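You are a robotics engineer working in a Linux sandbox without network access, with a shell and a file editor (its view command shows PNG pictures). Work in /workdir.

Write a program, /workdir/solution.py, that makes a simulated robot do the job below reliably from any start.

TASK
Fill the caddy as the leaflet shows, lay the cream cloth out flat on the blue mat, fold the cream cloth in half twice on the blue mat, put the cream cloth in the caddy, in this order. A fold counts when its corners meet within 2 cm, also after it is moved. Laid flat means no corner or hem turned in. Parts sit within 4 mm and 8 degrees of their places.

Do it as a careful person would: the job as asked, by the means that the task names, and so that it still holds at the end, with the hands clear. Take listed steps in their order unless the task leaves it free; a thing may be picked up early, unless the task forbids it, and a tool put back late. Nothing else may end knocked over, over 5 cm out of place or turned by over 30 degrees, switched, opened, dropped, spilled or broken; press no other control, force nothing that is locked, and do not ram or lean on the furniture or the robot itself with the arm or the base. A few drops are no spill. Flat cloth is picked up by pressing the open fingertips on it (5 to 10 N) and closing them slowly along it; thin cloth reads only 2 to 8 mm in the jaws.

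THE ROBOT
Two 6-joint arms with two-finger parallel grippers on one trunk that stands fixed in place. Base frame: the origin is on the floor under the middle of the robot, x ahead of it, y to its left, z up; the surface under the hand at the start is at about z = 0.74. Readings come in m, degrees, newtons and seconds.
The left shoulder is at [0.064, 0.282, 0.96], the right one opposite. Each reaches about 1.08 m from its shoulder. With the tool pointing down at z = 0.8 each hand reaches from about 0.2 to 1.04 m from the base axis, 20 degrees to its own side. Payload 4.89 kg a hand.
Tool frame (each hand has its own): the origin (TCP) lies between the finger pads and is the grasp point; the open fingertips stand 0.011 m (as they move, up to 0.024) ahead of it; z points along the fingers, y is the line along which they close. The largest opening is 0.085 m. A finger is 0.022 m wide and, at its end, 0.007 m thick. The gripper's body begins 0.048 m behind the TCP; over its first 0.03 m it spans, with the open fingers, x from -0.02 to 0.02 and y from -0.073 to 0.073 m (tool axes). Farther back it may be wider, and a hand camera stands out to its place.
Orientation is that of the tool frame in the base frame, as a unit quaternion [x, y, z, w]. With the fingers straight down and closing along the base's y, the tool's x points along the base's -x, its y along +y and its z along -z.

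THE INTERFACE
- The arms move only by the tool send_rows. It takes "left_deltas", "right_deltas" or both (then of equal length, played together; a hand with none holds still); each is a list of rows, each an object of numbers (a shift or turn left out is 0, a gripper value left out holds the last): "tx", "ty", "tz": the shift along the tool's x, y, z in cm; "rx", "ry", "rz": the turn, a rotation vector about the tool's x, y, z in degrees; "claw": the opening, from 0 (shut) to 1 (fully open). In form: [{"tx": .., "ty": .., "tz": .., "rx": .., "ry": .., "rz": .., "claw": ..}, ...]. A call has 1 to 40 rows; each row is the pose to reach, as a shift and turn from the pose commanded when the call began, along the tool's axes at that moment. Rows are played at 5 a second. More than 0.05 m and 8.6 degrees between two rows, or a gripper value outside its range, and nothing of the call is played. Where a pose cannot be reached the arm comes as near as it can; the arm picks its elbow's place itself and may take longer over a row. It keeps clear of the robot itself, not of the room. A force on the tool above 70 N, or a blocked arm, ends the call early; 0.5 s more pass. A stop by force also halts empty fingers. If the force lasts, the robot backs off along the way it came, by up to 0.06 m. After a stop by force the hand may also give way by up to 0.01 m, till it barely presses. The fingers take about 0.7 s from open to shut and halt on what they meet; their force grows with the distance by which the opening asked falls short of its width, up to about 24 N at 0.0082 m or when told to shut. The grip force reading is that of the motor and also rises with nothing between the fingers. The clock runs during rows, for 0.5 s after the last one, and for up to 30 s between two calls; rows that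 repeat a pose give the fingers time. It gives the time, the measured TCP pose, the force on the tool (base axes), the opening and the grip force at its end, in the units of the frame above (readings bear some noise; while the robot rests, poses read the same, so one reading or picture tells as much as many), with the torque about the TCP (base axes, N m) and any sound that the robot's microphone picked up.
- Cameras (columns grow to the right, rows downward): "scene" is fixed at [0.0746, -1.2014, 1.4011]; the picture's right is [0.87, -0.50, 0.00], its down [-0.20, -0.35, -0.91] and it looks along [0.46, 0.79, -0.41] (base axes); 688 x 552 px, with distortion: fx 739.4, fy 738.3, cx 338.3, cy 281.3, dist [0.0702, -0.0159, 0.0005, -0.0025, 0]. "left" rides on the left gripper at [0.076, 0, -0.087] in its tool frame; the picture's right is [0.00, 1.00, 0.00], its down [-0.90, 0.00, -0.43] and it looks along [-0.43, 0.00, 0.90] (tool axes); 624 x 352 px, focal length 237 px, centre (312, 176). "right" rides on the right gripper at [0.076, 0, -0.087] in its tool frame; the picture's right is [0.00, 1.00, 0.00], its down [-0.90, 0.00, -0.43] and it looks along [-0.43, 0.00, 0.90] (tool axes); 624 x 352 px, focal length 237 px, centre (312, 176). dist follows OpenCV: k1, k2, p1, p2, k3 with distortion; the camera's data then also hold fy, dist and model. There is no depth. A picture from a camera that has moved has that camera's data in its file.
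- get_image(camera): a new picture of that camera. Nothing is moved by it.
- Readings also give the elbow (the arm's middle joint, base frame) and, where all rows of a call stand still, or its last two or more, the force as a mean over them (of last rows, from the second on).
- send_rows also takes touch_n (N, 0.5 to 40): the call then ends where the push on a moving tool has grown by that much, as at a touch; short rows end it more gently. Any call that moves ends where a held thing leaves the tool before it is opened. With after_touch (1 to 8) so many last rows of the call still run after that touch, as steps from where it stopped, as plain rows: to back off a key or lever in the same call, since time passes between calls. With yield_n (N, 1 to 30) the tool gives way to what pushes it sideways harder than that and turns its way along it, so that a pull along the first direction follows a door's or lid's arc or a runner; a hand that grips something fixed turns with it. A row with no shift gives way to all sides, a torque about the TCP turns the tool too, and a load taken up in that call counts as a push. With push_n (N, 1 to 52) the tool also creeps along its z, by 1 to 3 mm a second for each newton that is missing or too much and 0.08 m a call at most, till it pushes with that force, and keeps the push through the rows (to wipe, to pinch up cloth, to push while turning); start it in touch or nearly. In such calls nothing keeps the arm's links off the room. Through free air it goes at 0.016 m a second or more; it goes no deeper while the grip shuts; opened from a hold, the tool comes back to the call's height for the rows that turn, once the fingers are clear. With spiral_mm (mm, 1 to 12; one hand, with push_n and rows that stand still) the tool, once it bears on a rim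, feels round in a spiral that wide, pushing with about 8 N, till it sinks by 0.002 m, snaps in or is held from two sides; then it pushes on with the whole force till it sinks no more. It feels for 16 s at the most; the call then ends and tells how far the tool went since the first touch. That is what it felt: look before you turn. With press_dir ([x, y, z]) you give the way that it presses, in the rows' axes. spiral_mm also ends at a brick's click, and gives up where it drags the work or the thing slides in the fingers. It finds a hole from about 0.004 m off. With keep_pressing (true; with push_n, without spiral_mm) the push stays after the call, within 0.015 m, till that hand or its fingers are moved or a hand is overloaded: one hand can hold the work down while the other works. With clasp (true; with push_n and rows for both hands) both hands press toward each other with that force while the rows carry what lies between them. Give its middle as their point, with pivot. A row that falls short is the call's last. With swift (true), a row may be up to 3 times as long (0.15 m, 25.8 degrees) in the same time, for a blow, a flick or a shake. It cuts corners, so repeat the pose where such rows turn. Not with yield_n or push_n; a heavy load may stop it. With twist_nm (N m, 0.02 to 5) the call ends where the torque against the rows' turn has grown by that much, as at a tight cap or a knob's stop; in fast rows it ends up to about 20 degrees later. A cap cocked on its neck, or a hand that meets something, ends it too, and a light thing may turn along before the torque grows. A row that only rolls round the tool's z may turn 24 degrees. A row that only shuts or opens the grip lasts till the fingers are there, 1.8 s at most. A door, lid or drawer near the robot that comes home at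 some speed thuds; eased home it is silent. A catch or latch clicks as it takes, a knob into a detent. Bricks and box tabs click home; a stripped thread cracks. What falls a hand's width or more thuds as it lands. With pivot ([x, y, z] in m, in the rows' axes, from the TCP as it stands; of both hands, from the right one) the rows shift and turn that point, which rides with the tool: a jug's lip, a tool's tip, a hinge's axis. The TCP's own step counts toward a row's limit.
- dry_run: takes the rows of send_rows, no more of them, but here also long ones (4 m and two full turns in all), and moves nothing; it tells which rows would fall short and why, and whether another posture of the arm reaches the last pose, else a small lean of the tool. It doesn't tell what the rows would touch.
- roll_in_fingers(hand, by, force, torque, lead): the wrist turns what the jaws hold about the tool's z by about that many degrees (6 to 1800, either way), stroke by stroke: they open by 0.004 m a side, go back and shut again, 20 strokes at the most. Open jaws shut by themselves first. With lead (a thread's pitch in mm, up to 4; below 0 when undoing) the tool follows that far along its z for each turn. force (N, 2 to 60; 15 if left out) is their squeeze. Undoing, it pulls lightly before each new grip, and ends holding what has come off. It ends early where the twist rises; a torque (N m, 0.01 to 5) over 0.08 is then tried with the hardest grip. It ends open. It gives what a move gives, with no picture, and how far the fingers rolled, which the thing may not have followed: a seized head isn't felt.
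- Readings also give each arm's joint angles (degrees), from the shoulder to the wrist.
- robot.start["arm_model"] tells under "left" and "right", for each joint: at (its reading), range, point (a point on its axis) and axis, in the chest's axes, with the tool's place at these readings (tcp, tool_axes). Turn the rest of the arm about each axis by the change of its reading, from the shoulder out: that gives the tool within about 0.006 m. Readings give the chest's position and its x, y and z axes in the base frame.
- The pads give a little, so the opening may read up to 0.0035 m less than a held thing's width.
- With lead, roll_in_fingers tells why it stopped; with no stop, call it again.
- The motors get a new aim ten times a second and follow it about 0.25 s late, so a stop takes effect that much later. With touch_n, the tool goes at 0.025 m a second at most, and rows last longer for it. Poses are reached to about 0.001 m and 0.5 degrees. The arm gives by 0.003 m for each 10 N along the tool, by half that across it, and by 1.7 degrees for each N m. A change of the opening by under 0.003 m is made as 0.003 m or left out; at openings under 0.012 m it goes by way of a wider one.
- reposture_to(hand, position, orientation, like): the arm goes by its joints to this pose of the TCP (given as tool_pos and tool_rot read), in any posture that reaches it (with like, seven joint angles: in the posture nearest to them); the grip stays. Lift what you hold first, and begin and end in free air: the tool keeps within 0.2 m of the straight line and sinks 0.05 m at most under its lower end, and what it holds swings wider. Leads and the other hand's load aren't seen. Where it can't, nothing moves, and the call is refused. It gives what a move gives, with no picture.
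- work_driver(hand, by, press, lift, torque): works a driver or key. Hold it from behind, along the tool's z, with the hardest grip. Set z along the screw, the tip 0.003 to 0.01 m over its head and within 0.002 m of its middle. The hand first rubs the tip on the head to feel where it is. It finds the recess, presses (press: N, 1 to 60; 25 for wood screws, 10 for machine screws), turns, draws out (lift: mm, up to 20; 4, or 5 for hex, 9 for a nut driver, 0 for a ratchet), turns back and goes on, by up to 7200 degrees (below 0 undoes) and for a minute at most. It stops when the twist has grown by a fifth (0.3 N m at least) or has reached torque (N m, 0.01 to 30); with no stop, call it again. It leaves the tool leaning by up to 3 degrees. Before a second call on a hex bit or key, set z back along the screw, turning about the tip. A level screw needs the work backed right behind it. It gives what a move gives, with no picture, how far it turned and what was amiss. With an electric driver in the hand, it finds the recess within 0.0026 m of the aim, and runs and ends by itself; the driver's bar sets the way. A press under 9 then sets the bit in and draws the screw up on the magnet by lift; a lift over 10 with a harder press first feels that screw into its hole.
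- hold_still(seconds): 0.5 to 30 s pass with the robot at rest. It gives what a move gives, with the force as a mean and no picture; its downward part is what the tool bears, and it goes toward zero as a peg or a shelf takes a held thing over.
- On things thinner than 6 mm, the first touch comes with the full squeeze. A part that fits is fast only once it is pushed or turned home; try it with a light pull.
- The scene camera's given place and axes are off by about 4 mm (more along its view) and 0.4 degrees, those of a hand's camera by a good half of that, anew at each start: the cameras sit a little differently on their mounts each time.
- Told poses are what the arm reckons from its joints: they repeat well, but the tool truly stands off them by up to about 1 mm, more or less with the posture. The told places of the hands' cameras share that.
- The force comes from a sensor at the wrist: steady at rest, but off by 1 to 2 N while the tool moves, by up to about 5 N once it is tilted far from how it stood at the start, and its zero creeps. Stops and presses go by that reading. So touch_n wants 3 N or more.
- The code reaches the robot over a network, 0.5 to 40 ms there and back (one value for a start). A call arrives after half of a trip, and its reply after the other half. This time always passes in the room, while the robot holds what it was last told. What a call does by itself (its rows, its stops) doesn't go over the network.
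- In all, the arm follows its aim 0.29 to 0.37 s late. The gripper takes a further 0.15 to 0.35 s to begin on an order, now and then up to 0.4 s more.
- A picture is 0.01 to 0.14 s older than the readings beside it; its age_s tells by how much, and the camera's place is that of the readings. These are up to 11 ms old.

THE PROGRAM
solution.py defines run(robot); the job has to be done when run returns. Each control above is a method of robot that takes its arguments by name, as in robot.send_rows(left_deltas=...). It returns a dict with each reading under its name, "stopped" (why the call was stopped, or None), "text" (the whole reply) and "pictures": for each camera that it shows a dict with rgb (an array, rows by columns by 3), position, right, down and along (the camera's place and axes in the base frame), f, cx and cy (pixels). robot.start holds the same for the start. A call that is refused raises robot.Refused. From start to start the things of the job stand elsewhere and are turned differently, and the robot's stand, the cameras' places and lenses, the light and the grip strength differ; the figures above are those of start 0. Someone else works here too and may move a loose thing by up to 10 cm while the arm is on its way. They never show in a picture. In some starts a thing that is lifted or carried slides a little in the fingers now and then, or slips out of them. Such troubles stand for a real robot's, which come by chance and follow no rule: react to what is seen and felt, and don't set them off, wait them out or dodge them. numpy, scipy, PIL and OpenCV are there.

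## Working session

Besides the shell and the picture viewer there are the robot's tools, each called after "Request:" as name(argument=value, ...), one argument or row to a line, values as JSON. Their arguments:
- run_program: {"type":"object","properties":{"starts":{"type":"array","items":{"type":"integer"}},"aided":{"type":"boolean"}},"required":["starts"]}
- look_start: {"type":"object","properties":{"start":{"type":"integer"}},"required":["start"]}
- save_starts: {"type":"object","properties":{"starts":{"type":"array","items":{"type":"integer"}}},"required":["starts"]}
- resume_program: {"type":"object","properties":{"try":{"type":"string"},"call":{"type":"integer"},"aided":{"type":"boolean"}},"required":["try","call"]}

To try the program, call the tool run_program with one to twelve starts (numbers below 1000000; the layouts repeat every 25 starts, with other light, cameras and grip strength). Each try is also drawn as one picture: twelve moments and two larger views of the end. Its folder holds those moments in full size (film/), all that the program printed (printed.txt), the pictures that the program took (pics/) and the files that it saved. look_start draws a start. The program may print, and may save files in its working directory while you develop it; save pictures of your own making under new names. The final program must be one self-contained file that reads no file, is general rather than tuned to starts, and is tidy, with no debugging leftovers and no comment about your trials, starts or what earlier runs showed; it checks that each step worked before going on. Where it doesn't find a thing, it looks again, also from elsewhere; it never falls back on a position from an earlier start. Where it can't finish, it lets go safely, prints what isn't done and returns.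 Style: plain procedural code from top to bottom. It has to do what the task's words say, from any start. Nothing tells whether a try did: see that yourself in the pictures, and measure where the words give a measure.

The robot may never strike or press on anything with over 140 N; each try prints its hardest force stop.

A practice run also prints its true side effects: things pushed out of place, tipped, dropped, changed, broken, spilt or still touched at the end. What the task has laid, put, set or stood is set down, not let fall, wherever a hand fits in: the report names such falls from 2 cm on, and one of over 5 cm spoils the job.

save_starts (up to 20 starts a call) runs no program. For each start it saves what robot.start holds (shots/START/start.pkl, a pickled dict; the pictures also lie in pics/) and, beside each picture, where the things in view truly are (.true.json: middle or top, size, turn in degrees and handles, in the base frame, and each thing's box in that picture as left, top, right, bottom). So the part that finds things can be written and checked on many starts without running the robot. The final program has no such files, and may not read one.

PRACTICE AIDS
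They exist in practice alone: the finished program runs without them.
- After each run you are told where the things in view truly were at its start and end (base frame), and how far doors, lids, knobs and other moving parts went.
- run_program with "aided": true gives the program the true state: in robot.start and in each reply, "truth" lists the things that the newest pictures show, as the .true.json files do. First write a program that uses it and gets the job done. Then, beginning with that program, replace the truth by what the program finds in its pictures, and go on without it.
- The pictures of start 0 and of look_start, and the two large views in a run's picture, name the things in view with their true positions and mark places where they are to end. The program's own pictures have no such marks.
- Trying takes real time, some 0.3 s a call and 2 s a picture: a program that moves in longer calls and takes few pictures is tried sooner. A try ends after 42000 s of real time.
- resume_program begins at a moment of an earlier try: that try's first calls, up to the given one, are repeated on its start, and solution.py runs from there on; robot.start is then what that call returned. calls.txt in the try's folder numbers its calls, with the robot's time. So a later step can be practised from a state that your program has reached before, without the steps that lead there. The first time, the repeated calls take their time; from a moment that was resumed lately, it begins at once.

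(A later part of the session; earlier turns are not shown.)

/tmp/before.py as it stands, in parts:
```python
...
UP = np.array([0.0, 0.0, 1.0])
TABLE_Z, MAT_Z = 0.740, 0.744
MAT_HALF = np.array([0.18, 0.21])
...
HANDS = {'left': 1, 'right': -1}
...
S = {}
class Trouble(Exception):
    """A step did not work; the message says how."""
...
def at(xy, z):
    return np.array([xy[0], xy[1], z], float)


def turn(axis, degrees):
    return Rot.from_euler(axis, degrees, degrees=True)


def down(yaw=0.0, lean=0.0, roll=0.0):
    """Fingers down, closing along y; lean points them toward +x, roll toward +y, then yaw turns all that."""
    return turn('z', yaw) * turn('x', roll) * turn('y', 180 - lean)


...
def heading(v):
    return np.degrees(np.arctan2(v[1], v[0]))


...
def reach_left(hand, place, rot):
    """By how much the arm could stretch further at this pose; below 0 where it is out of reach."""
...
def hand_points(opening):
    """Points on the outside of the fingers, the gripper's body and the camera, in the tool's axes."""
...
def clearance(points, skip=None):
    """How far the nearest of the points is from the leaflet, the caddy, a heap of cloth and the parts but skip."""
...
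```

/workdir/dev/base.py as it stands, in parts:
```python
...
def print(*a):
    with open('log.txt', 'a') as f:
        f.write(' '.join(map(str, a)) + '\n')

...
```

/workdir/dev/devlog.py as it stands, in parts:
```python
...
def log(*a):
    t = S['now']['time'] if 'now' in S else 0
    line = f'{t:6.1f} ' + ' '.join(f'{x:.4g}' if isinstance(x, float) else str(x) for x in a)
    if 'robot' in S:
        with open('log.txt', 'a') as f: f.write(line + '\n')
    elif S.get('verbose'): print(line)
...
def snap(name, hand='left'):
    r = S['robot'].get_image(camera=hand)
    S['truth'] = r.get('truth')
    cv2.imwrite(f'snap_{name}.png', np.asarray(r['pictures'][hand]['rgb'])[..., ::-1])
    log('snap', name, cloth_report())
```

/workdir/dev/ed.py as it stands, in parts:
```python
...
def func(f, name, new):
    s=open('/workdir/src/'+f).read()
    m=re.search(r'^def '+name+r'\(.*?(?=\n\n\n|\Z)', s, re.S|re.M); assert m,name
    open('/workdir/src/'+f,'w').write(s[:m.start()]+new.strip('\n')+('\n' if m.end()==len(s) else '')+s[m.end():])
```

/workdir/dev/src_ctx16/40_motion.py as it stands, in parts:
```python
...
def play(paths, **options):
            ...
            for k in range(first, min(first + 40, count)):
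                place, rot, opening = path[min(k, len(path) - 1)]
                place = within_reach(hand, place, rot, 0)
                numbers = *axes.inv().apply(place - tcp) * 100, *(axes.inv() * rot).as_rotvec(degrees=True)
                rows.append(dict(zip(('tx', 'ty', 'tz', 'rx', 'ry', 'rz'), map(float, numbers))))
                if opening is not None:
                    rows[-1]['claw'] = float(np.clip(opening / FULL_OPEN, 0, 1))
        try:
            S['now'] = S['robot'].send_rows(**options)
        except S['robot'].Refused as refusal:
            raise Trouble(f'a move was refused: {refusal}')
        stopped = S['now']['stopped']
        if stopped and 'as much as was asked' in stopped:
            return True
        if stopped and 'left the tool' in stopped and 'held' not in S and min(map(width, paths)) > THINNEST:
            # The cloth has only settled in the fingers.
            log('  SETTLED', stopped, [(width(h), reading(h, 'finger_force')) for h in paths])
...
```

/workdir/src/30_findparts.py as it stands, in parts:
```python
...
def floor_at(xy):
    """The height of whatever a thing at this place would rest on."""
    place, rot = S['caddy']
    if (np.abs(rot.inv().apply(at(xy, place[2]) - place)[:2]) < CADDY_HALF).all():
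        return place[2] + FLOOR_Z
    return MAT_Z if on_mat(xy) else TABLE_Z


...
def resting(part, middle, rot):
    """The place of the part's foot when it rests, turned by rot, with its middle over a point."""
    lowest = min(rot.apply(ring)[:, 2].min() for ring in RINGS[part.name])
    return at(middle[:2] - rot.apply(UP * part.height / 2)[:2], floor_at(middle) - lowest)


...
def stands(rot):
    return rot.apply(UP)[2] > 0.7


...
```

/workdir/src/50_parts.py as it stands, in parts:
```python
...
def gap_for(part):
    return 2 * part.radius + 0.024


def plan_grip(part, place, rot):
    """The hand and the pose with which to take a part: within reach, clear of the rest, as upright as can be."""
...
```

Request:
run_program(
  starts=[324,327,328,331,337,341,349,352,353,362],
)

```text
start 324: the program ran to its end; ended at 473 s after 237 calls; force stops 0; side effects: none; picture: runs/106_start324/film.png
truly, at the start (base frame, m): blue starch bottle middle [0.932, 0.24, 0.803], turned 47.0 degrees; yellow stain stick middle [0.76, 0.444, 0.786], turned -107.0 degrees; round clothes brush middle [0.804, 0.33, 0.793], turned 12.0 degrees; green lint roll middle [0.706, 0.348, 0.79], turned 78.0 degrees; orange stopper middle [0.713, 0.207, 0.752], turned 122.0 degrees; cream cloth middle [0.515, 0.294, 0.738], its own corners [[0.396, 0.469, 0.701], [0.395, 0.129, 0.704], [0.651, 0.123, 0.745], [0.648, 0.465, 0.741]], 95% lying open; blue mat top [0.625, -0.055, 0.744], turned -90.0 degrees; caddy top [0.573, -0.425, 0.744], turned -90.0 degrees; caddy middle [0.61, -0.425, 0.772], turned -90.0 degrees; leaflet middle [0.95, -0.187, 0.873], turned -85.0 degrees
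truly, at the end (base frame, m): blue starch bottle middle [0.718, -0.331, 0.808], turned 92.0 degrees; yellow stain stick middle [0.718, -0.391, 0.791], turned -62.0 degrees; round clothes brush middle [0.717, -0.452, 0.798], turned 56.0 degrees; green lint roll middle [0.721, -0.516, 0.795], turned 126.0 degrees; orange stopper middle [0.721, -0.516, 0.843], turned 166.0 degrees; cream cloth middle [0.578, -0.417, 0.749], its own corners [[0.557, -0.523, 0.746], [0.565, -0.517, 0.748], [0.566, -0.517, 0.746], [0.549, -0.512, 0.749]], 27% lying open; blue mat top [0.625, -0.055, 0.744], turned -90.0 degrees; caddy top [0.573, -0.425, 0.744], turned -90.0 degrees; caddy middle [0.61, -0.425, 0.772], turned -90.0 degrees; leaflet middle [0.95, -0.187, 0.873], turned -85.0 degrees
Done.

start 327: the program ran to its end; ended at 539 s after 277 calls; force stops 0; side effects: none; picture: runs/106_start327/film.png
truly, at the start (base frame, m): blue starch bottle middle [0.777, 0.313, 0.803], turned -34.0 degrees; yellow stain stick middle [0.881, 0.375, 0.786], turned 103.0 degrees; round clothes brush middle [0.865, 0.235, 0.793], turned -140.0 degrees; green lint roll middle [1.036, 0.256, 0.79], turned 7.0 degrees; orange stopper middle [0.704, 0.453, 0.752], turned 163.0 degrees; cream cloth middle [0.638, 0.274, 0.752], its own corners [[0.55, 0.393, 0.743], [0.557, 0.166, 0.741], [0.689, 0.156, 0.741], [0.715, 0.388, 0.741]], 41% lying open; blue mat top [0.725, -0.055, 0.744], turned -90.0 degrees; caddy top [0.673, -0.425, 0.744], turned -90.0 degrees; caddy middle [0.71, -0.425, 0.772], turned -90.0 degrees; leaflet middle [1.06, -0.077, 0.873], turned -89.0 degrees
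truly, at the end (base frame, m): blue starch bottle middle [0.818, -0.331, 0.808], turned 11.0 degrees; yellow stain stick middle [0.818, -0.391, 0.791], turned 148.0 degrees; round clothes brush middle [0.817, -0.452, 0.798], turned -96.0 degrees; green lint roll middle [0.821, -0.516, 0.795], turned 54.0 degrees; orange stopper middle [0.82, -0.516, 0.843], turned -152.0 degrees; cream cloth middle [0.678, -0.42, 0.749], its own corners [[0.656, -0.523, 0.749], [0.664, -0.518, 0.749], [0.66, -0.521, 0.746], [0.657, -0.522, 0.747]], 27% lying open; blue mat top [0.725, -0.055, 0.744], turned -90.0 degrees; caddy top [0.673, -0.425, 0.744], turned -90.0 degrees; caddy middle [0.71, -0.425, 0.772], turned -90.0 degrees
Done.

start 328: the program ran to its end; ended at 527 s after 279 calls; force stops 0; side effects: none; picture: runs/106_start328/film.png
truly, at the start (base frame, m): blue starch bottle middle [0.954, 0.144, 0.803], turned -94.0 degrees; yellow stain stick middle [0.859, 0.247, 0.786], turned 133.0 degrees; round clothes brush middle [0.648, 0.442, 0.793], turned -176.0 degrees; green lint roll middle [0.838, 0.319, 0.79], turned -29.0 degrees; orange stopper middle [0.938, 0.276, 0.752], turned 30.0 degrees; cream cloth middle [0.638, 0.274, 0.752], its own corners [[0.55, 0.393, 0.743], [0.557, 0.166, 0.741], [0.689, 0.156, 0.741], [0.715, 0.388, 0.741]], 41% lying open; blue mat top [0.725, -0.055, 0.744], turned -90.0 degrees; caddy top [0.673, -0.425, 0.744], turned -90.0 degrees; caddy middle [0.71, -0.425, 0.772], turned -90.0 degrees
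truly, at the end (base frame, m): blue starch bottle middle [0.818, -0.332, 0.808], turned -49.0 degrees; yellow stain stick middle [0.819, -0.39, 0.791], turned 175.0 degrees; round clothes brush middle [0.818, -0.452, 0.798], turned -130.0 degrees; green lint roll middle [0.821, -0.516, 0.795], turned 18.0 degrees; orange stopper middle [0.82, -0.517, 0.843], turned 75.0 degrees; cream cloth middle [0.68, -0.419, 0.749], its own corners [[0.663, -0.525, 0.747], [0.669, -0.518, 0.748], [0.667, -0.517, 0.746], [0.66, -0.519, 0.746]], 26% lying open; blue mat top [0.725, -0.055, 0.744], turned -90.0 degrees; caddy top [0.673, -0.425, 0.744], turned -90.0 degrees; caddy middle [0.71, -0.425, 0.772], turned -90.0 degrees
Done.

start 331: the program ran to its end; ended at 501 s after 257 calls; force stops 0; side effects: none; picture: runs/106_start331/film.png
truly, at the start (base frame, m): blue starch bottle middle [1.03, 0.228, 0.803], turned 91.0 degrees; yellow stain stick middle [0.815, 0.379, 0.786], turned 153.0 degrees; round clothes brush middle [0.958, 0.242, 0.793], turned 84.0 degrees; green lint roll middle [0.954, 0.357, 0.79], turned 74.0 degrees; orange stopper middle [0.817, 0.234, 0.752], turned -113.0 degrees; cream cloth middle [0.666, 0.322, 0.739], its own corners [[0.543, 0.481, 0.688], [0.544, 0.143, 0.73], [0.819, 0.182, 0.742], [0.781, 0.501, 0.741]], 93% lying open; blue mat top [0.775, -0.055, 0.744], turned -90.0 degrees; caddy top [0.723, -0.425, 0.744], turned -90.0 degrees
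truly, at the end (base frame, m): blue starch bottle middle [0.868, -0.331, 0.808], turned 136.0 degrees; yellow stain stick middle [0.868, -0.39, 0.791], turned -161.0 degrees; round clothes brush middle [0.868, -0.452, 0.798], turned 129.0 degrees; green lint roll middle [0.871, -0.516, 0.795], turned 126.0 degrees; orange stopper middle [0.871, -0.517, 0.843], turned -68.0 degrees; cream cloth middle [0.728, -0.422, 0.749], its own corners [[0.709, -0.527, 0.746], [0.714, -0.523, 0.748], [0.711, -0.524, 0.746], [0.702, -0.517, 0.746]], 27% lying open; blue mat top [0.775, -0.055, 0.744], turned -90.0 degrees; caddy top [0.723, -0.425, 0.744], turned -90.0 degrees; caddy middle [0.76, -0.425, 0.772], turned -90.0 degrees
Trying again: the cloth lay on the stopper
Done.

start 337: the program ran to its end; ended at 288 s after 189 calls; force stops 0; side effects: none; picture: runs/106_start337/film.png
truly, at the start (base frame, m): blue starch bottle middle [0.741, 0.278, 0.803], turned -4.0 degrees; yellow stain stick middle [0.724, 0.197, 0.786], turned -21.0 degrees; round clothes brush middle [0.916, 0.401, 0.793], turned -78.0 degrees; green lint roll middle [0.827, 0.376, 0.79], turned -71.0 degrees; cream cloth middle [0.569, 0.336, 0.741], its own corners [[0.445, 0.515, 0.716], [0.442, 0.177, 0.707], [0.702, 0.164, 0.741], [0.695, 0.502, 0.741]], 94% lying open; blue mat top [0.675, -0.055, 0.744], turned -90.0 degrees; caddy top [0.623, -0.425, 0.744], turned -90.0 degrees; caddy middle [0.66, -0.425, 0.772], turned -90.0 degrees
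truly, at the end (base frame, m): blue starch bottle middle [0.768, -0.332, 0.808], turned 48.0 degrees; yellow stain stick middle [0.769, -0.39, 0.791], turned 26.0 degrees; round clothes brush middle [0.834, 0.162, 0.761], turned 22.0 degrees; green lint roll middle [0.827, 0.376, 0.79], turned -71.0 degrees; cream cloth middle [0.569, 0.336, 0.741], its own corners [[0.445, 0.515, 0.716], [0.442, 0.177, 0.707], [0.702, 0.164, 0.741], [0.695, 0.502, 0.741]], 94% lying open; blue mat top [0.675, -0.055, 0.744], turned -90.0 degrees; caddy top [0.623, -0.425, 0.744], turned -90.0 degrees; caddy middle [0.66, -0.425, 0.772], turned -90.0 degrees
Trying again: stopped in row 20 (left hand): the held thing left the tool; the commanded pose is now the measured one
Trying again: stopped in row 16 (left hand): the held thing left the tool; the commanded pose is now the measured one
Trying again: the clothes brush is out of reach
Trying again: the clothes brush is out of reach
Trying again: the clothes brush is out of reach
Trying again: the clothes brush is out of reach
Trying again: the clothes brush is out of reach
Trying again: the clothes brush is out of reach
Trying again: the clothes brush is out of reach
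Trying again: the clothes brush is out of reach
Trying again: the clothes brush is out of reach
Trying again: the clothes brush is out of reach
Trying again: the clothes brush is out of reach
Stopped: the clothes brush could not be put in
Not done: put the clothes brush in the caddy; put the lint roll in the caddy; put the stopper in the caddy; lay the cloth flat; fold it once; fold it again; put it in the caddy

start 341: the program ran to its end; ended at 496 s after 249 calls; force stops 0; side effects: none; picture: runs/106_start341/film.png
truly, at the start (base frame, m): blue starch bottle middle [0.666, 0.182, 0.803], turned -107.0 degrees; yellow stain stick middle [0.9, 0.141, 0.786], turned -97.0 degrees; round clothes brush middle [0.694, 0.106, 0.793], turned 63.0 degrees; green lint roll middle [0.816, 0.159, 0.79], turned 112.0 degrees; orange stopper middle [0.673, 0.359, 0.752], turned -168.0 degrees; cream cloth middle [0.527, 0.213, 0.741], its own corners [[0.398, 0.401, 0.739], [0.39, 0.061, 0.714], [0.655, 0.049, 0.746], [0.656, 0.346, 0.771]], 95% lying open; blue mat top [0.625, -0.155, 0.744], turned -90.0 degrees; caddy top [0.573, -0.525, 0.744], turned -90.0 degrees; leaflet middle [0.971, -0.317, 0.873], turned -92.0 degrees; caddy middle [0.61, -0.525, 0.772], turned -90.0 degrees
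truly, at the end (base frame, m): blue starch bottle middle [0.718, -0.432, 0.808], turned -61.0 degrees; yellow stain stick middle [0.718, -0.491, 0.791], turned -52.0 degrees; round clothes brush middle [0.718, -0.552, 0.798], turned 108.0 degrees; green lint roll middle [0.721, -0.616, 0.795], turned 162.0 degrees; orange stopper middle [0.721, -0.616, 0.843], turned -121.0 degrees; cream cloth middle [0.574, -0.522, 0.749], its own corners [[0.56, -0.629, 0.746], [0.565, -0.624, 0.748], [0.56, -0.623, 0.746], [0.557, -0.621, 0.746]], 27% lying open; blue mat top [0.625, -0.155, 0.744], turned -90.0 degrees; caddy top [0.573, -0.525, 0.744], turned -90.0 degrees; caddy middle [0.61, -0.525, 0.772], turned -90.0 degrees; leaflet middle [0.971, -0.317, 0.873], turned -92.0 degrees
Done.

start 349: the program ran to its end; ended at 488 s after 244 calls; force stops 0; side effects: none; picture: runs/106_start349/film.png
truly, at the start (base frame, m): blue starch bottle middle [0.932, 0.24, 0.803], turned 47.0 degrees; yellow stain stick middle [0.76, 0.444, 0.786], turned -107.0 degrees; round clothes brush middle [0.804, 0.33, 0.793], turned 12.0 degrees; green lint roll middle [0.706, 0.348, 0.79], turned 78.0 degrees; orange stopper middle [0.713, 0.207, 0.752], turned 122.0 degrees; cream cloth middle [0.515, 0.294, 0.738], its own corners [[0.396, 0.469, 0.701], [0.395, 0.129, 0.704], [0.651, 0.123, 0.745], [0.648, 0.465, 0.741]], 95% lying open; blue mat top [0.625, -0.055, 0.744], turned -90.0 degrees; caddy top [0.573, -0.425, 0.744], turned -90.0 degrees; caddy middle [0.61, -0.425, 0.772], turned -90.0 degrees; leaflet middle [0.95, -0.187, 0.873], turned -85.0 degrees
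truly, at the end (base frame, m): blue starch bottle middle [0.718, -0.331, 0.808], turned 92.0 degrees; yellow stain stick middle [0.717, -0.39, 0.791], turned -63.0 degrees; round clothes brush middle [0.718, -0.452, 0.798], turned 57.0 degrees; green lint roll middle [0.721, -0.516, 0.795], turned 126.0 degrees; orange stopper middle [0.721, -0.515, 0.843], turned 163.0 degrees; cream cloth middle [0.579, -0.423, 0.749], its own corners [[0.556, -0.527, 0.747], [0.563, -0.523, 0.748], [0.559, -0.522, 0.746], [0.558, -0.52, 0.747]], 26% lying open; blue mat top [0.625, -0.055, 0.744], turned -90.0 degrees; caddy top [0.573, -0.425, 0.744], turned -90.0 degrees; caddy middle [0.61, -0.425, 0.772], turned -90.0 degrees; leaflet middle [0.95, -0.187, 0.873], turned -85.0 degrees
Trying again: the stopper is not in the fingers
Done.

start 352: the program ran to its end; ended at 507 s after 252 calls; force stops 0; side effects: none; picture: runs/106_start352/film.png
truly, at the start (base frame, m): blue starch bottle middle [0.777, 0.313, 0.803], turned -34.0 degrees; yellow stain stick middle [0.881, 0.375, 0.786], turned 103.0 degrees; round clothes brush middle [0.865, 0.235, 0.793], turned -140.0 degrees; green lint roll middle [1.036, 0.256, 0.79], turned 7.0 degrees; orange stopper middle [0.704, 0.453, 0.752], turned 163.0 degrees; cream cloth middle [0.638, 0.274, 0.752], its own corners [[0.55, 0.393, 0.743], [0.557, 0.166, 0.741], [0.689, 0.156, 0.741], [0.715, 0.388, 0.741]], 41% lying open; blue mat top [0.725, -0.055, 0.744], turned -90.0 degrees; caddy top [0.673, -0.425, 0.744], turned -90.0 degrees; caddy middle [0.71, -0.425, 0.772], turned -90.0 degrees
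truly, at the end (base frame, m): blue starch bottle middle [0.818, -0.332, 0.808], turned 11.0 degrees; yellow stain stick middle [0.818, -0.39, 0.791], turned 149.0 degrees; round clothes brush middle [0.818, -0.452, 0.798], turned -95.0 degrees; green lint roll middle [0.821, -0.516, 0.795], turned 54.0 degrees; orange stopper middle [0.82, -0.516, 0.843], turned -152.0 degrees; cream cloth middle [0.679, -0.421, 0.749], its own corners [[0.661, -0.525, 0.748], [0.667, -0.519, 0.75], [0.662, -0.521, 0.746], [0.66, -0.52, 0.746]], 26% lying open; blue mat top [0.725, -0.055, 0.744], turned -90.0 degrees; caddy top [0.673, -0.425, 0.744], turned -90.0 degrees; caddy middle [0.71, -0.425, 0.772], turned -90.0 degrees
Done.

start 353: the program ran to its end; ended at 560 s after 297 calls; force stops 0; side effects: none; picture: runs/106_start353/film.png
truly, at the start (base frame, m): blue starch bottle middle [0.954, 0.144, 0.803], turned -94.0 degrees; yellow stain stick middle [0.859, 0.248, 0.786], turned 133.0 degrees; round clothes brush middle [0.648, 0.443, 0.793], turned -176.0 degrees; green lint roll middle [0.838, 0.319, 0.79], turned -29.0 degrees; orange stopper middle [0.938, 0.276, 0.752], turned 30.0 degrees; cream cloth middle [0.638, 0.274, 0.752], its own corners [[0.55, 0.394, 0.743], [0.557, 0.166, 0.741], [0.689, 0.156, 0.741], [0.714, 0.389, 0.741]], 41% lying open; blue mat top [0.725, -0.055, 0.744], turned -90.0 degrees; caddy top [0.673, -0.425, 0.744], turned -90.0 degrees; caddy middle [0.71, -0.425, 0.772], turned -90.0 degrees
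truly, at the end (base frame, m): blue starch bottle middle [0.818, -0.331, 0.808], turned -49.0 degrees; yellow stain stick middle [0.819, -0.391, 0.791], turned 178.0 degrees; round clothes brush middle [0.818, -0.452, 0.798], turned -132.0 degrees; green lint roll middle [0.821, -0.516, 0.795], turned 18.0 degrees; orange stopper middle [0.821, -0.515, 0.843], turned 78.0 degrees; cream cloth middle [0.68, -0.419, 0.749], its own corners [[0.656, -0.523, 0.747], [0.664, -0.518, 0.75], [0.662, -0.52, 0.746], [0.659, -0.52, 0.746]], 27% lying open; blue mat top [0.725, -0.055, 0.744], turned -90.0 degrees; caddy top [0.673, -0.425, 0.744], turned -90.0 degrees; caddy middle [0.71, -0.425, 0.772], turned -90.0 degrees
Trying again: stopped in row 6 (right hand): the held thing left the tool; the commanded pose is now the measured one
Trying again: stopped in row 8 (right hand): the held thing left the tool; the commanded pose is now the measured one
Done.

start 362: the program ran to its end; ended at 588 s after 321 calls; force stops 0; side effects: none; picture: runs/106_start362/film.png
truly, at the start (base frame, m): blue starch bottle middle [0.741, 0.278, 0.803], turned -4.0 degrees; yellow stain stick middle [0.724, 0.197, 0.786], turned -21.0 degrees; round clothes brush middle [0.916, 0.401, 0.793], turned -78.0 degrees; green lint roll middle [0.827, 0.376, 0.79], turned -71.0 degrees; cream cloth middle [0.569, 0.336, 0.741], its own corners [[0.445, 0.515, 0.716], [0.442, 0.177, 0.707], [0.702, 0.164, 0.741], [0.695, 0.502, 0.741]], 94% lying open; blue mat top [0.675, -0.055, 0.744], turned -90.0 degrees; caddy top [0.623, -0.425, 0.744], turned -90.0 degrees
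truly, at the end (base frame, m): blue starch bottle middle [0.768, -0.332, 0.808], turned 45.0 degrees; yellow stain stick middle [0.768, -0.39, 0.791], turned 26.0 degrees; round clothes brush middle [0.768, -0.452, 0.798], turned -33.0 degrees; green lint roll middle [0.771, -0.516, 0.795], turned -24.0 degrees; orange stopper middle [0.771, -0.516, 0.843], turned 26.0 degrees; cream cloth middle [0.624, -0.422, 0.749], its own corners [[0.611, -0.527, 0.747], [0.617, -0.524, 0.748], [0.61, -0.522, 0.746], [0.609, -0.52, 0.747]], 27% lying open; blue mat top [0.675, -0.055, 0.744], turned -90.0 degrees; caddy top [0.623, -0.425, 0.744], turned -90.0 degrees; caddy middle [0.66, -0.425, 0.772], turned -90.0 degrees; leaflet middle [1.009, -0.211, 0.873], turned -101.0 degrees
Trying again: stopped in row 21 (left hand): the held thing left the tool; the commanded pose is now the measured one
Trying again: the stopper was not found
Trying again: the stopper was not found
Done.
```

```bash
cd /workdir; sed -n 95,190p runs/106_start337/calls.txt | tr '\n' ';' | sed 's/send_rows/r/g; s/get_image/IMG/g'; echo; ls runs/106_start337/pics | grep png | tail -32 | tr '\n' ' '; sed -n '/^def plan_grip/,/^def holds_part/p' src/50_parts.py | head -30; cat dev/devlog.py
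```

```text
95 160.6 s r;96 164.0 s r;97 164.0 s IMG;98 166.8 s r;99 166.8 s IMG;100 169.6 s r;101 169.6 s IMG;102 171.8 s r;103 171.8 s IMG;104 174.5 s r;105 174.5 s IMG;106 177.9 s r;107 177.9 s IMG;108 180.7 s r;109 180.7 s IMG;110 182.9 s r;111 182.9 s IMG;112 185.3 s r;113 185.3 s IMG;114 188.7 s r;115 188.7 s IMG;116 191.5 s r;117 191.6 s IMG;118 193.7 s r;119 193.8 s IMG;120 196.1 s r;121 196.1 s IMG;122 199.5 s r;123 199.5 s IMG;124 202.3 s r;125 202.3 s IMG;126 204.5 s r;127 204.5 s IMG;128 206.8 s r;129 206.8 s IMG;130 210.2 s r;131 210.2 s IMG;132 213.0 s r;133 213.1 s IMG;134 215.2 s r;135 215.3 s IMG;136 217.6 s r;137 217.6 s IMG;138 221.0 s r;139 221.0 s IMG;140 223.8 s r;141 223.8 s IMG;142 226.0 s r;143 226.0 s IMG;144 228.4 s r;145 228.4 s IMG;146 231.8 s r;147 231.8 s IMG;148 234.6 s r;149 234.6 s IMG;150 236.8 s r;151 236.8 s IMG;152 239.1 s r;153 239.1 s IMG;154 241.9 s r;155 241.9 s IMG;156 244.8 s r;157 244.8 s IMG;158 248.8 s r;159 248.8 s IMG;160 251.6 s r;161 251.6 s IMG;162 253.8 s r;163 253.8 s IMG;164 256.1 s r;165 256.1 s IMG;166 259.5 s r;167 259.5 s IMG;168 262.3 s r;169 262.3 s IMG;170 264.5 s r;171 264.5 s IMG;172 266.8 s r;173 266.9 s IMG;174 270.2 s r;175 270.3 s IMG;176 273.0 s r;177 273.1 s IMG;178 275.2 s r;179 275.2 s IMG;180 277.6 s r;181 277.6 s IMG;182 281.0 s r;183 281.0 s IMG;184 283.8 s r;185 283.8 s IMG;186 286.1 s r;187 286.1 s IMG;188 288.4 s r;189 288.4 s IMG;
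154_left.png 156_left.png 158_left.png 161_left.png 163_left.png 165_left.png 167_left.png 169_left.png 172_left.png 174_left.png 176_left.png 178_left.png 180_left.png 183_left.png 185_left.png 187_left.png 189_left.png 191_left.png 194_left.png 196_left.png 198_left.png 200_left.png 202_left.png 204_left.png 207_left.png 209_left.png 211_left.png 213_left.png 215_left.png 217_left.png 220_left.png 222_left.png def plan_grip(part, place, rot):
    """The hand and the pose with which to take a part: within reach, clear of the rest, as upright as can be."""
    axis = rot.apply(UP)
    points = hand_points(gap_for(part))
    if stands(rot):
        grips = [(place + axis * part.grip, down(yaw, lean), abs(lean) * 2e-4 + abs(yaw - 45) * 1e-5)
                 for yaw in range(-120, 121, 15) for lean in (0, 15, 30, 40, -15, -30)]
    else:
        tcp = place + axis * min(part.grip, part.height - 0.02)
        tcp[2] = max(tcp[2], floor_at(tcp) + 0.026)
        grips = [(tcp, down(heading(-sign * axis), sign * lean), (40 - lean) * 5e-4 + sign * 1e-3)
                 for sign in (-1, 1) for lean in (40, 25) if abs(heading(-sign * axis)) < 130]
    plans = []
    for hand in HANDS:
        for tcp, axes, cost in grips:
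            reach = min(reach_left(hand, tcp + UP * rise, axes) for rise in (0, 0.145))
            room = clearance(tcp + axes.apply(points) + UP * np.array([0, 0.05, 0.1])[:, None, None], part)
            direct = hand == 'right' and axes.apply(UP)[2] < -0.999 and tcp[1] < S['mat'][1] + MAT_HALF[1]
            if reach > 0 and (direct or hand == 'left' or tcp[1] < S['mat'][1]):
                merit = 2 * min(reach, 0.015) + min(room, 0.02) - cost + 0.01 * direct
                plans.append((merit, hand, tcp, axes, direct))
    if not plans:
        raise Trouble(f'the {part.name} is out of reach')
    return max(plans, key=itemgetter(0))[1:]


def pick_up(part):
    """Takes hold of a part after a close look at it. Tells whether it can go straight to the caddy."""
    for _ in range(5):
        place, rot = S['parts'].pop(part.name)


import os, time
np.set_printoptions(precision=4, suppress=True, linewidth=200)
_NAMES = {'starch bottle': 'blue starch bottle', 'stain stick': 'yellow stain stick', 'clothes brush': 'round clothes brush', 'lint roll': 'green lint roll', 'stopper': 'orange stopper'}
def log(*a):
    t = S['now']['time'] if 'now' in S else 0
    line = f'{t:6.1f} ' + ' '.join(f'{x:.4g}' if isinstance(x, float) else str(x) for x in a)
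    if 'robot' in S:
        with open('log.txt', 'a') as f: f.write(line + '\n')
    elif S.get('verbose'): print(line)
def truth_of(part, place, rot):
    name = _NAMES[part.name] if part else 'caddy'
    T = [t for t in S.get('truth') or [] if t['name'] == name and 'centre' in t]
    if not T: return ''
    c = middle_of(part, place, rot) if part else place + UP * 0.032
    return f"| err {np.round((c - T[0]['centre']) * 1000, 1)} tilt {T[0]['tilt']}"
def true_cloth():
    T = [t for t in S.get('truth') or S['now'].get('truth') or [] if t['name'] == 'cream cloth']
    return T[0] if T else None
def variant():
    return int(os.getcwd().split('start')[-1]) // 25
def dump(hand, reply):
    import pickle, inspect
    S['truth'] = reply.get('truth')
    S['n'] = S.get('n', 0) + 1
    d = {k: v for k, v in S.items() if k not in ('robot', 'now', 'held')}
    d['now'] = {k: v for k, v in S['now'].items() if k not in ('pictures', 'arm_model')}
    if 'held' in S: d['held'] = (S['held'][0], S['held'][1].name, *S['held'][2:])
    who = [f.function for f in inspect.stack()[2:5] if f.function != 'look_from'][0]
    pickle.dump((hand, dict(reply['pictures'][hand]), d), open(f"d{S['n']:03d}_{who}.pkl", 'wb'))
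def restore(robot, f):
    import pickle, glob
    d = pickle.load(open(sorted(glob.glob('/workdir/runs/' + f))[-1], 'rb'))[2]
    S.clear(); S.update(d); S.update(robot=robot, now=robot.start)
    if 'held' in S: S['held'] = (S['held'][0], {p.name: p for p in PARTS}[S['held'][1]], *S['held'][2:])
def cloth_truth():
    T = [t for t in (S['now'].get('truth') or []) if t['name'] == 'cream cloth']
    T = T or [t for t in (S.get('truth') or []) if t['name'] == 'cream cloth']
    return T[0] if T else None
def cloth_report(seen=None):
    t = cloth_truth()
    if t is None: return ''
    C = np.array(t['own_corners'])[[1, 2, 3, 0]]
    s = f"true {np.round((C - S['mat']) * 1000).astype(int).tolist()} open {t['lies_open']} top {t['top_z']}"
    D = np.linalg.norm(C[:, None] - C[None], axis=-1) * 1000
    if D.max() < 120:
        return f"at {np.round((C.mean(0) - S['mat']) * 1000).astype(int).tolist()} {np.round((C - C.mean(0)) * 1000).astype(int).tolist()} top {t['top_z']} SPREAD {D.max():.0f}"
    elif D[1, 2] < 100: s += f" B-T near {np.round((C[3] - C[0]) * 1000)} far {np.round((C[2] - C[1])[:2] * 1000)}"
    elif D[0, 1] < 150: s += f" PAIRS {np.round((C[0] - C[1])[:2] * 1000)} {np.round((C[3] - C[2])[:2] * 1000)}"
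    else: s += f" sides {D[0,1]:.0f} {D[1,2]:.0f} {D[2,3]:.0f} {D[3,0]:.0f}"
    if seen is not None: s += f" seen-true {np.round((seen - C[:, :2]) * 1000).astype(int).tolist()}"
    return s
def quick_start(robot):
    """skips the parts: mat, caddy from the truth, cameras calibrated on the mat"""
    S.clear()
    S.update(robot=robot, now=robot.start, mount={hand: np.zeros(6) for hand in HANDS}, parts={}, filled=0)
    S['mat'] = np.array([t for t in robot.start['truth'] if t['name'] == 'blue mat'][0]['top'])
    S['caddy'] = at(S['mat'][:2] + (-0.015, -0.37), TABLE_Z), Rot.identity()
    for hand, side in HANDS.items():
        calibrate(hand, mat_outline, S['mat'], Rot.identity(), (0.0003, 0.0003, 0, 0, 0, 0),
              [((0, 0.05 * side, 0.24), down(0, -20)), ((0, 0.02 * side, 0.19), down(-90 * side, -10)), ((0, 0.02 * side, 0.19), down(-45 * side, 5))])
    locate_edge()
def spread_true():
    C = np.array(cloth_truth()['own_corners'])
    return np.linalg.norm(C[:, None] - C[None], axis=-1).max()
def from_truth(robot, mat):
    """state for resuming an unaided try"""
    S.clear()
    S.update(robot=robot, now=robot.start, mount={hand: np.zeros(6) for hand in HANDS}, parts={}, filled=5, done=3)
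    S['mat'] = at(mat, MAT_Z); S['edge'] = mat[0] - 0.215
    S['caddy'] = at(S['mat'][:2] + (-0.015, -0.37), TABLE_Z), Rot.identity()
    S['parts'].update({part.name: (seat_of(part), Rot.identity()) for part in PARTS})
    S['leaflet'] = at(S['mat'][:2] + (0.27, 0), TABLE_Z), Rot.identity()
def snap(name, hand='left'):
    r = S['robot'].get_image(camera=hand)
    S['truth'] = r.get('truth')
    cv2.imwrite(f'snap_{name}.png', np.asarray(r['pictures'][hand]['rgb'])[..., ::-1])
    log('snap', name, cloth_report())
```

View /workdir/runs/106_start337/film.png

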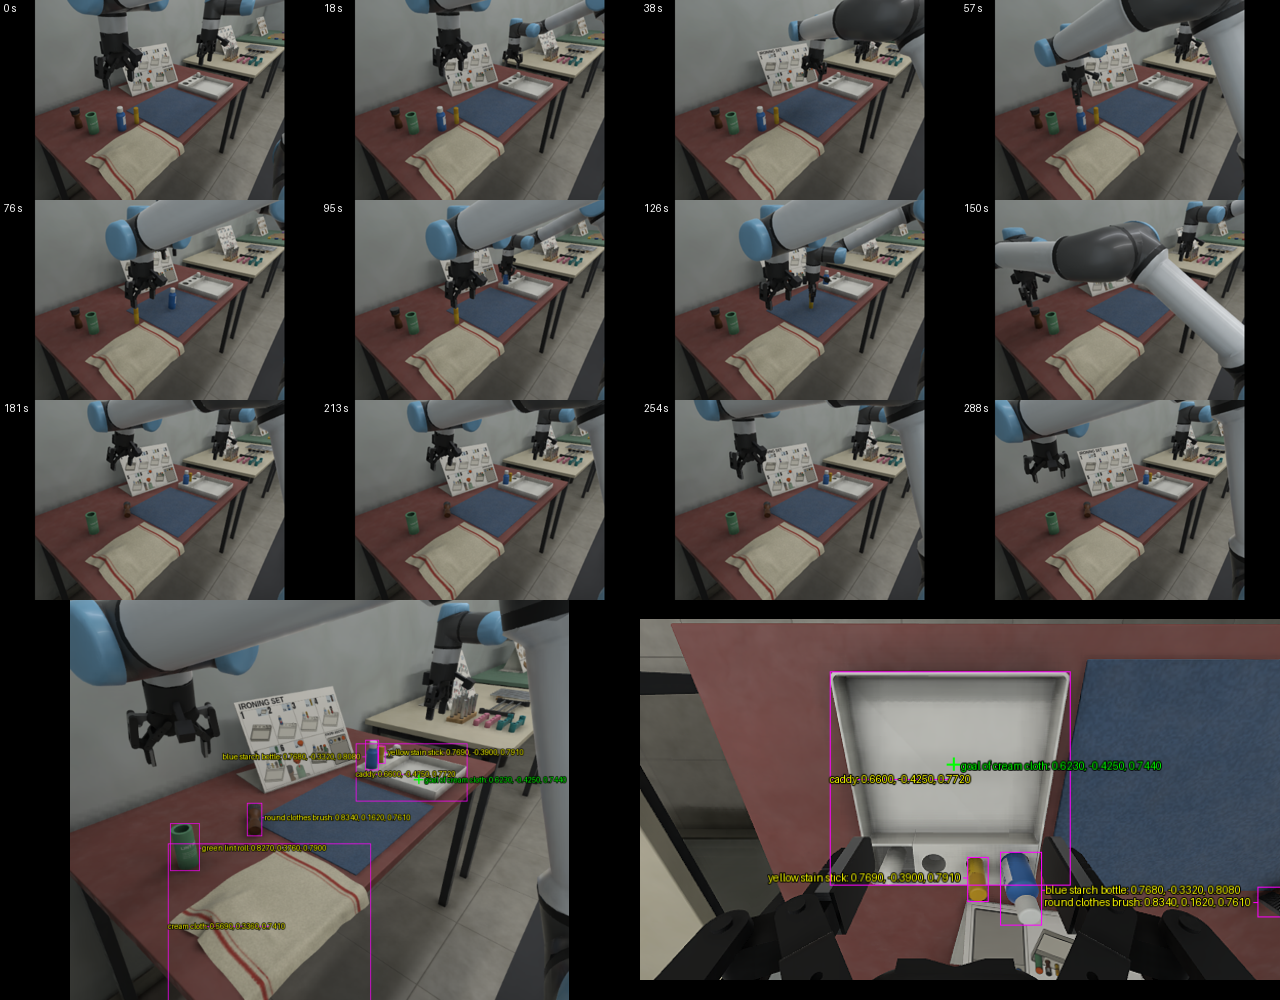

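```bash
cd /workdir; cat > dev/t71.py <<'E'
# coverage of plan_grip for lying parts
exec(open('/workdir/dev/lib.py').read())
def scene(mx,my):
    S.clear(); S.update(mat=np.array([mx,my,MAT_Z]), parts={}, filled=5, cloth=np.array([[0,0],[1,0],[1,1.]]))
    S['caddy']=at((mx-0.015,my-0.37),TABLE_Z),Rot.identity(); S['leaflet']=at((mx+0.27,my-0.12),TABLE_Z),Rot.identity()
for mx,my in ((0.675,-0.055),(0.775,-0.105)):
    scene(mx,my); print('mat',mx,my,'(headings of 24 without a grip)')
    ys=np.arange(0.5,-0.56,-0.1); print('     ',' '.join(f'{y:5.1f}' for y in ys))
    for x in np.arange(1.05,0.54,-0.05):
        row=[]
        for y in ys:
            n=0
            for h in range(0,360,15):
                rot=turn('z',h)*turn('y',90)
                try: plan_grip(BRUSH,resting(BRUSH,np.array([x,y,0]),rot),rot)
                except Trouble: n+=1
            row.append(n)
        print(f'{x:5.2f}',' '.join(f'{n:5d}' for n in row))
scene(0.675,-0.055)
for h in (22,202):
    rot=turn('z',h)*turn('y',90)
    try: print(h, plan_grip(BRUSH,resting(BRUSH,np.array([.834,.162,0]),rot),rot)[:2])
    except Trouble as t: print(h,t)
E
python3 dev/t71.py
python3 - <<'E'
import glob,re,collections
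rows=[]
for f in sorted(glob.glob('/workdir/runs/*/log.txt')):
    L=open(f).read().splitlines(); part=None
    for i,l in enumerate(L):
        if ' PART ' in l: part=l.split('PART ')[1]
        if 'STEP' in l: part=None
        if part and 'TROUBLE' in l and 'left the tool' in l:
            nxt=[x for x in L[i+1:i+25] if ' saw ' in x][:1]
            m=re.findall(r'\[([^\[\]]*)\]',nxt[0]) if nxt else None
            up=float(m[-1].split()[-1]) if m else None
            rows.append((f.split('/')[-2],part,None if up is None else 'stands' if up>.7 else 'lies', m[0] if m else ''))
print(len(rows)); print(collections.Counter((r[1],r[2]) for r in rows))
for r in rows:
    if r[2]!='stands' or r[1]=='stopper': print(r)
E
```

```text
mat 0.675 -0.055 (headings of 24 without a grip)
        0.5   0.4   0.3   0.2   0.1   0.0  -0.1  -0.2  -0.3  -0.4  -0.5
 1.05    16    16    16    17    18    21    18    17    16    16    16
 1.00    14    13    14    15    16    18    15    15    14    13    14
 0.95    12    11    12    13    14    16    12    13    12    11    12
 0.90    10     9    10    11    12    14    10    11    10     9    10
 0.85     6     5     6     7    10    12     8     7     6     5     6
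 0.80     0     0     0     3     6     9     5     3     0     0     0
 0.75     0     0     0     0     2     7     2     0     0     0     0
 0.70     0     0     0     0     0     3     0     0     0     0     0
 0.65     0     0     0     0     0     0     0     0     0     0     0
 0.60     0     0     0     0     0     0     0     0     0     0     0
 0.55     0     0     0     0     0     0     0     0     0     0     0
mat 0.775 -0.105 (headings of 24 without a grip)
        0.5   0.4   0.3   0.2   0.1   0.0  -0.1  -0.2  -0.3  -0.4  -0.5
 1.05    16    16    16    17    18    21    20    17    16    16    16
 1.00    14    13    14    15    16    18    16    15    14    13    14
 0.95    12    11    12    13    14    16    12    13    12    11    12
 0.90    10     9    10    11    12    14    10    11    10     9    10
 0.85     6     5     6     7    10    12     8     7     6     5     6
 0.80     0     0     0     3     6     9     5     3     0     0     0
 0.75     0     0     0     0     2     7     3     0     0     0     0
 0.70     0     0     0     0     0     3     2     0     0     0     0
 0.65     0     0     0     0     0     0     1     0     0     0     0
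 0.60     0     0     0     0     0     0     0     0     0     0     0
 0.55     0     0     0     0     0     0     0     0     0     0     0
22 the clothes brush is out of reach
202 ('left', array([0.8043, 0.15  , 0.77  ]))
27
Counter({('lint roll', 'stands'): 7, ('starch bottle', 'stands'): 6, ('stopper', 'stands'): 6, ('clothes brush', 'lies'): 3, ('clothes brush', 'stands'): 3, ('stain stick', 'lies'): 1, ('stain stick', 'stands'): 1})
('037_start6', 'clothes brush', 'lies', ' 0.6979 -0.0776  0.8496')
('096_start200', 'clothes brush', 'lies', '0.8264 0.2386 0.7604')
('096_start204', 'stain stick', 'lies', '0.806  0.2989 0.7521')
('101_start219', 'stopper', 'stands', ' 0.6804 -0.0911  0.744 ')
('101_start222', 'stopper', 'stands', '0.8491 0.1214 0.74  ')
('101_start224', 'stopper', 'stands', ' 0.6277 -0.0745  0.744 ')
('101_start224', 'stopper', 'stands', ' 0.6336 -0.2035  0.744 ')
('103_start255', 'stopper', 'stands', ' 0.637  -0.5195  0.745 ')
('103_start260', 'clothes brush', 'lies', '0.8023 0.0971 0.7643')
('103_start263', 'stopper', 'stands', ' 0.6231 -0.0851  0.744 ')
```

```bash
cd /workdir; python3 - <<'E'
exec(open('/workdir/dev/ed.py').read())
P='50_parts.py'
func(P,'plan_grip','''def plan_grip(part, place, rot):
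    """The hand and the pose with which to take a part, and the step that this grip allows next.

    The best grip is within reach, clear of the rest, and as nearly along the part as can be."""
    axis = rot.apply(UP)
    points = hand_points(gap_for(part))
    if stands(rot):
        grips = [(place + axis * part.grip, down(yaw, lean), abs(lean) * 2e-4 + abs(yaw - 45) * 1e-5)
                 for yaw in range(-120, 121, 15) for lean in (0, 15, 30, 40, -15, -30)]
    else:
        tcp = place + axis * min(part.grip, part.height - 0.02)
        tcp[2] = max(tcp[2], floor_at(tcp) + 0.026)
        grips = [(tcp, down(heading(-sign * axis), sign * lean, roll), (40 - lean + abs(roll)) * 5e-4 + sign * 1e-3)
                 for sign in (-1, 1) if abs(heading(-sign * axis)) < 130
                 for lean, roll in [(40, 0), (25, 0), *product((0, -20, -35), (0, -12, 12))]]
    plans = []
    for hand in HANDS:
        for tcp, axes, cost in grips:
            reach = min(reach_left(hand, tcp + UP * rise, axes) for rise in (0, 0.145))
            room = clearance(tcp + axes.apply(points) + UP * np.array([0, 0.05, 0.1])[:, None, None], part)
            along = -axes.apply(UP) @ axis
            direct = hand == 'right' and along > 0.999 and tcp[1] < S['mat'][1] + MAT_HALF[1]
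            if reach > 0 and (direct or hand == 'left' or tcp[1] < S['mat'][1]):
                merit = 2 * min(reach, 0.015) + min(room, 0.02) - cost + 0.01 * direct
                step = insert if direct else stand_on_mat if along > 0.3 else lay_on_mat
                plans.append((merit, hand, tcp, axes, step))
    if not plans:
        raise Trouble(f'the {part.name} is out of reach')
    return max(plans, key=itemgetter(0))[1:]
''')
E
python3 - <<'E'
s=open('/workdir/src/50_parts.py').read()
i=s.index('def plan_grip'); print(s[i:i+400]); 
E
cat dev/ed.py; cat > /tmp/stub.py <<'E'
def lay_on_mat(): pass
E
sed -i "1a exec(open('/tmp/stub.py').read()) if False else None" dev/t71.py; python3 - <<'E'
s=open('/workdir/dev/t71.py').read().replace("exec(open('/tmp/stub.py').read()) if False else None\n","").replace("def scene","if 'lay_on_mat' not in globals(): lay_on_mat=None\ndef scene",1)
open('/workdir/dev/t71.py','w').write(s)
E
python3 dev/t71.py
```

```text
def plan_grip(part, place, rot):
    """The hand and the pose with which to take a part, and the step that this grip allows next.

    The best grip is within reach, clear of the rest, and as nearly along the part as can be."""
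    axis = rot.apply(UP)
    points = hand_points(gap_for(part))
    if stands(rot):
        grips = [(place + axis * part.grip, down(yaw, lean), abs(lean) * 2e-4 + abs(yaw
import re
def sub(f, a, b, n=1):
    s=open('/workdir/src/'+f).read(); assert s.count(a)>=1, (f,a[:60]); assert n!=1 or s.count(a)==1,(f,a[:60],s.count(a)); open('/workdir/src/'+f,'w').write(s.replace(a,b))
def func(f, name, new):
    s=open('/workdir/src/'+f).read()
    m=re.search(r'^def '+name+r'\(.*?(?=\n\n\n|\Z)', s, re.S|re.M); assert m,name
    open('/workdir/src/'+f,'w').write(s[:m.start()]+new.strip('\n')+('\n' if m.end()==len(s) else '')+s[m.end():])
mat 0.675 -0.055 (headings of 24 without a grip)
        0.5   0.4   0.3   0.2   0.1   0.0  -0.1  -0.2  -0.3  -0.4  -0.5
 1.05     8     7     8    13    18    21    18    13     8     7     8
 1.00     0     0     0     4     8    18     7     4     0     0     0
 0.95     0     0     0     0     0     7     0     0     0     0     0
 0.90     0     0     0     0     0     0     0     0     0     0     0
 0.85     0     0     0     0     0     0     0     0     0     0     0
 0.80     0     0     0     0     0     0     0     0     0     0     0
 0.75     0     0     0     0     0     0     0     0     0     0     0
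 0.70     0     0     0     0     0     0     0     0     0     0     0
 0.65     0     0     0     0     0     0     0     0     0     0     0
 0.60     0     0     0     0     0     0     0     0     0     0     0
 0.55     0     0     0     0     0     0     0     0     0     0     0
mat 0.775 -0.105 (headings of 24 without a grip)
        0.5   0.4   0.3   0.2   0.1   0.0  -0.1  -0.2  -0.3  -0.4  -0.5
 1.05     8     7     8    13    18    21    20    13     8     7     8
 1.00     0     0     0     4     8    18    14     4     0     0     0
 0.95     0     0     0     0     0     7     7     0     0     0     0
 0.90     0     0     0     0     0     0     3     0     0     0     0
 0.85     0     0     0     0     0     0     0     0     0     0     0
 0.80     0     0     0     0     0     0     0     0     0     0     0
 0.75     0     0     0     0     0     0     0     0     0     0     0
 0.70     0     0     0     0     0     0     0     0     0     0     0
 0.65     0     0     0     0     0     0     0     0     0     0     0
 0.60     0     0     0     0     0     0     0     0     0     0     0
 0.55     0     0     0     0     0     0     0     0     0     0     0
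22 ('left', array([0.8637, 0.174 , 0.766 ]))
202 ('left', array([0.8043, 0.15  , 0.77  ]))
```

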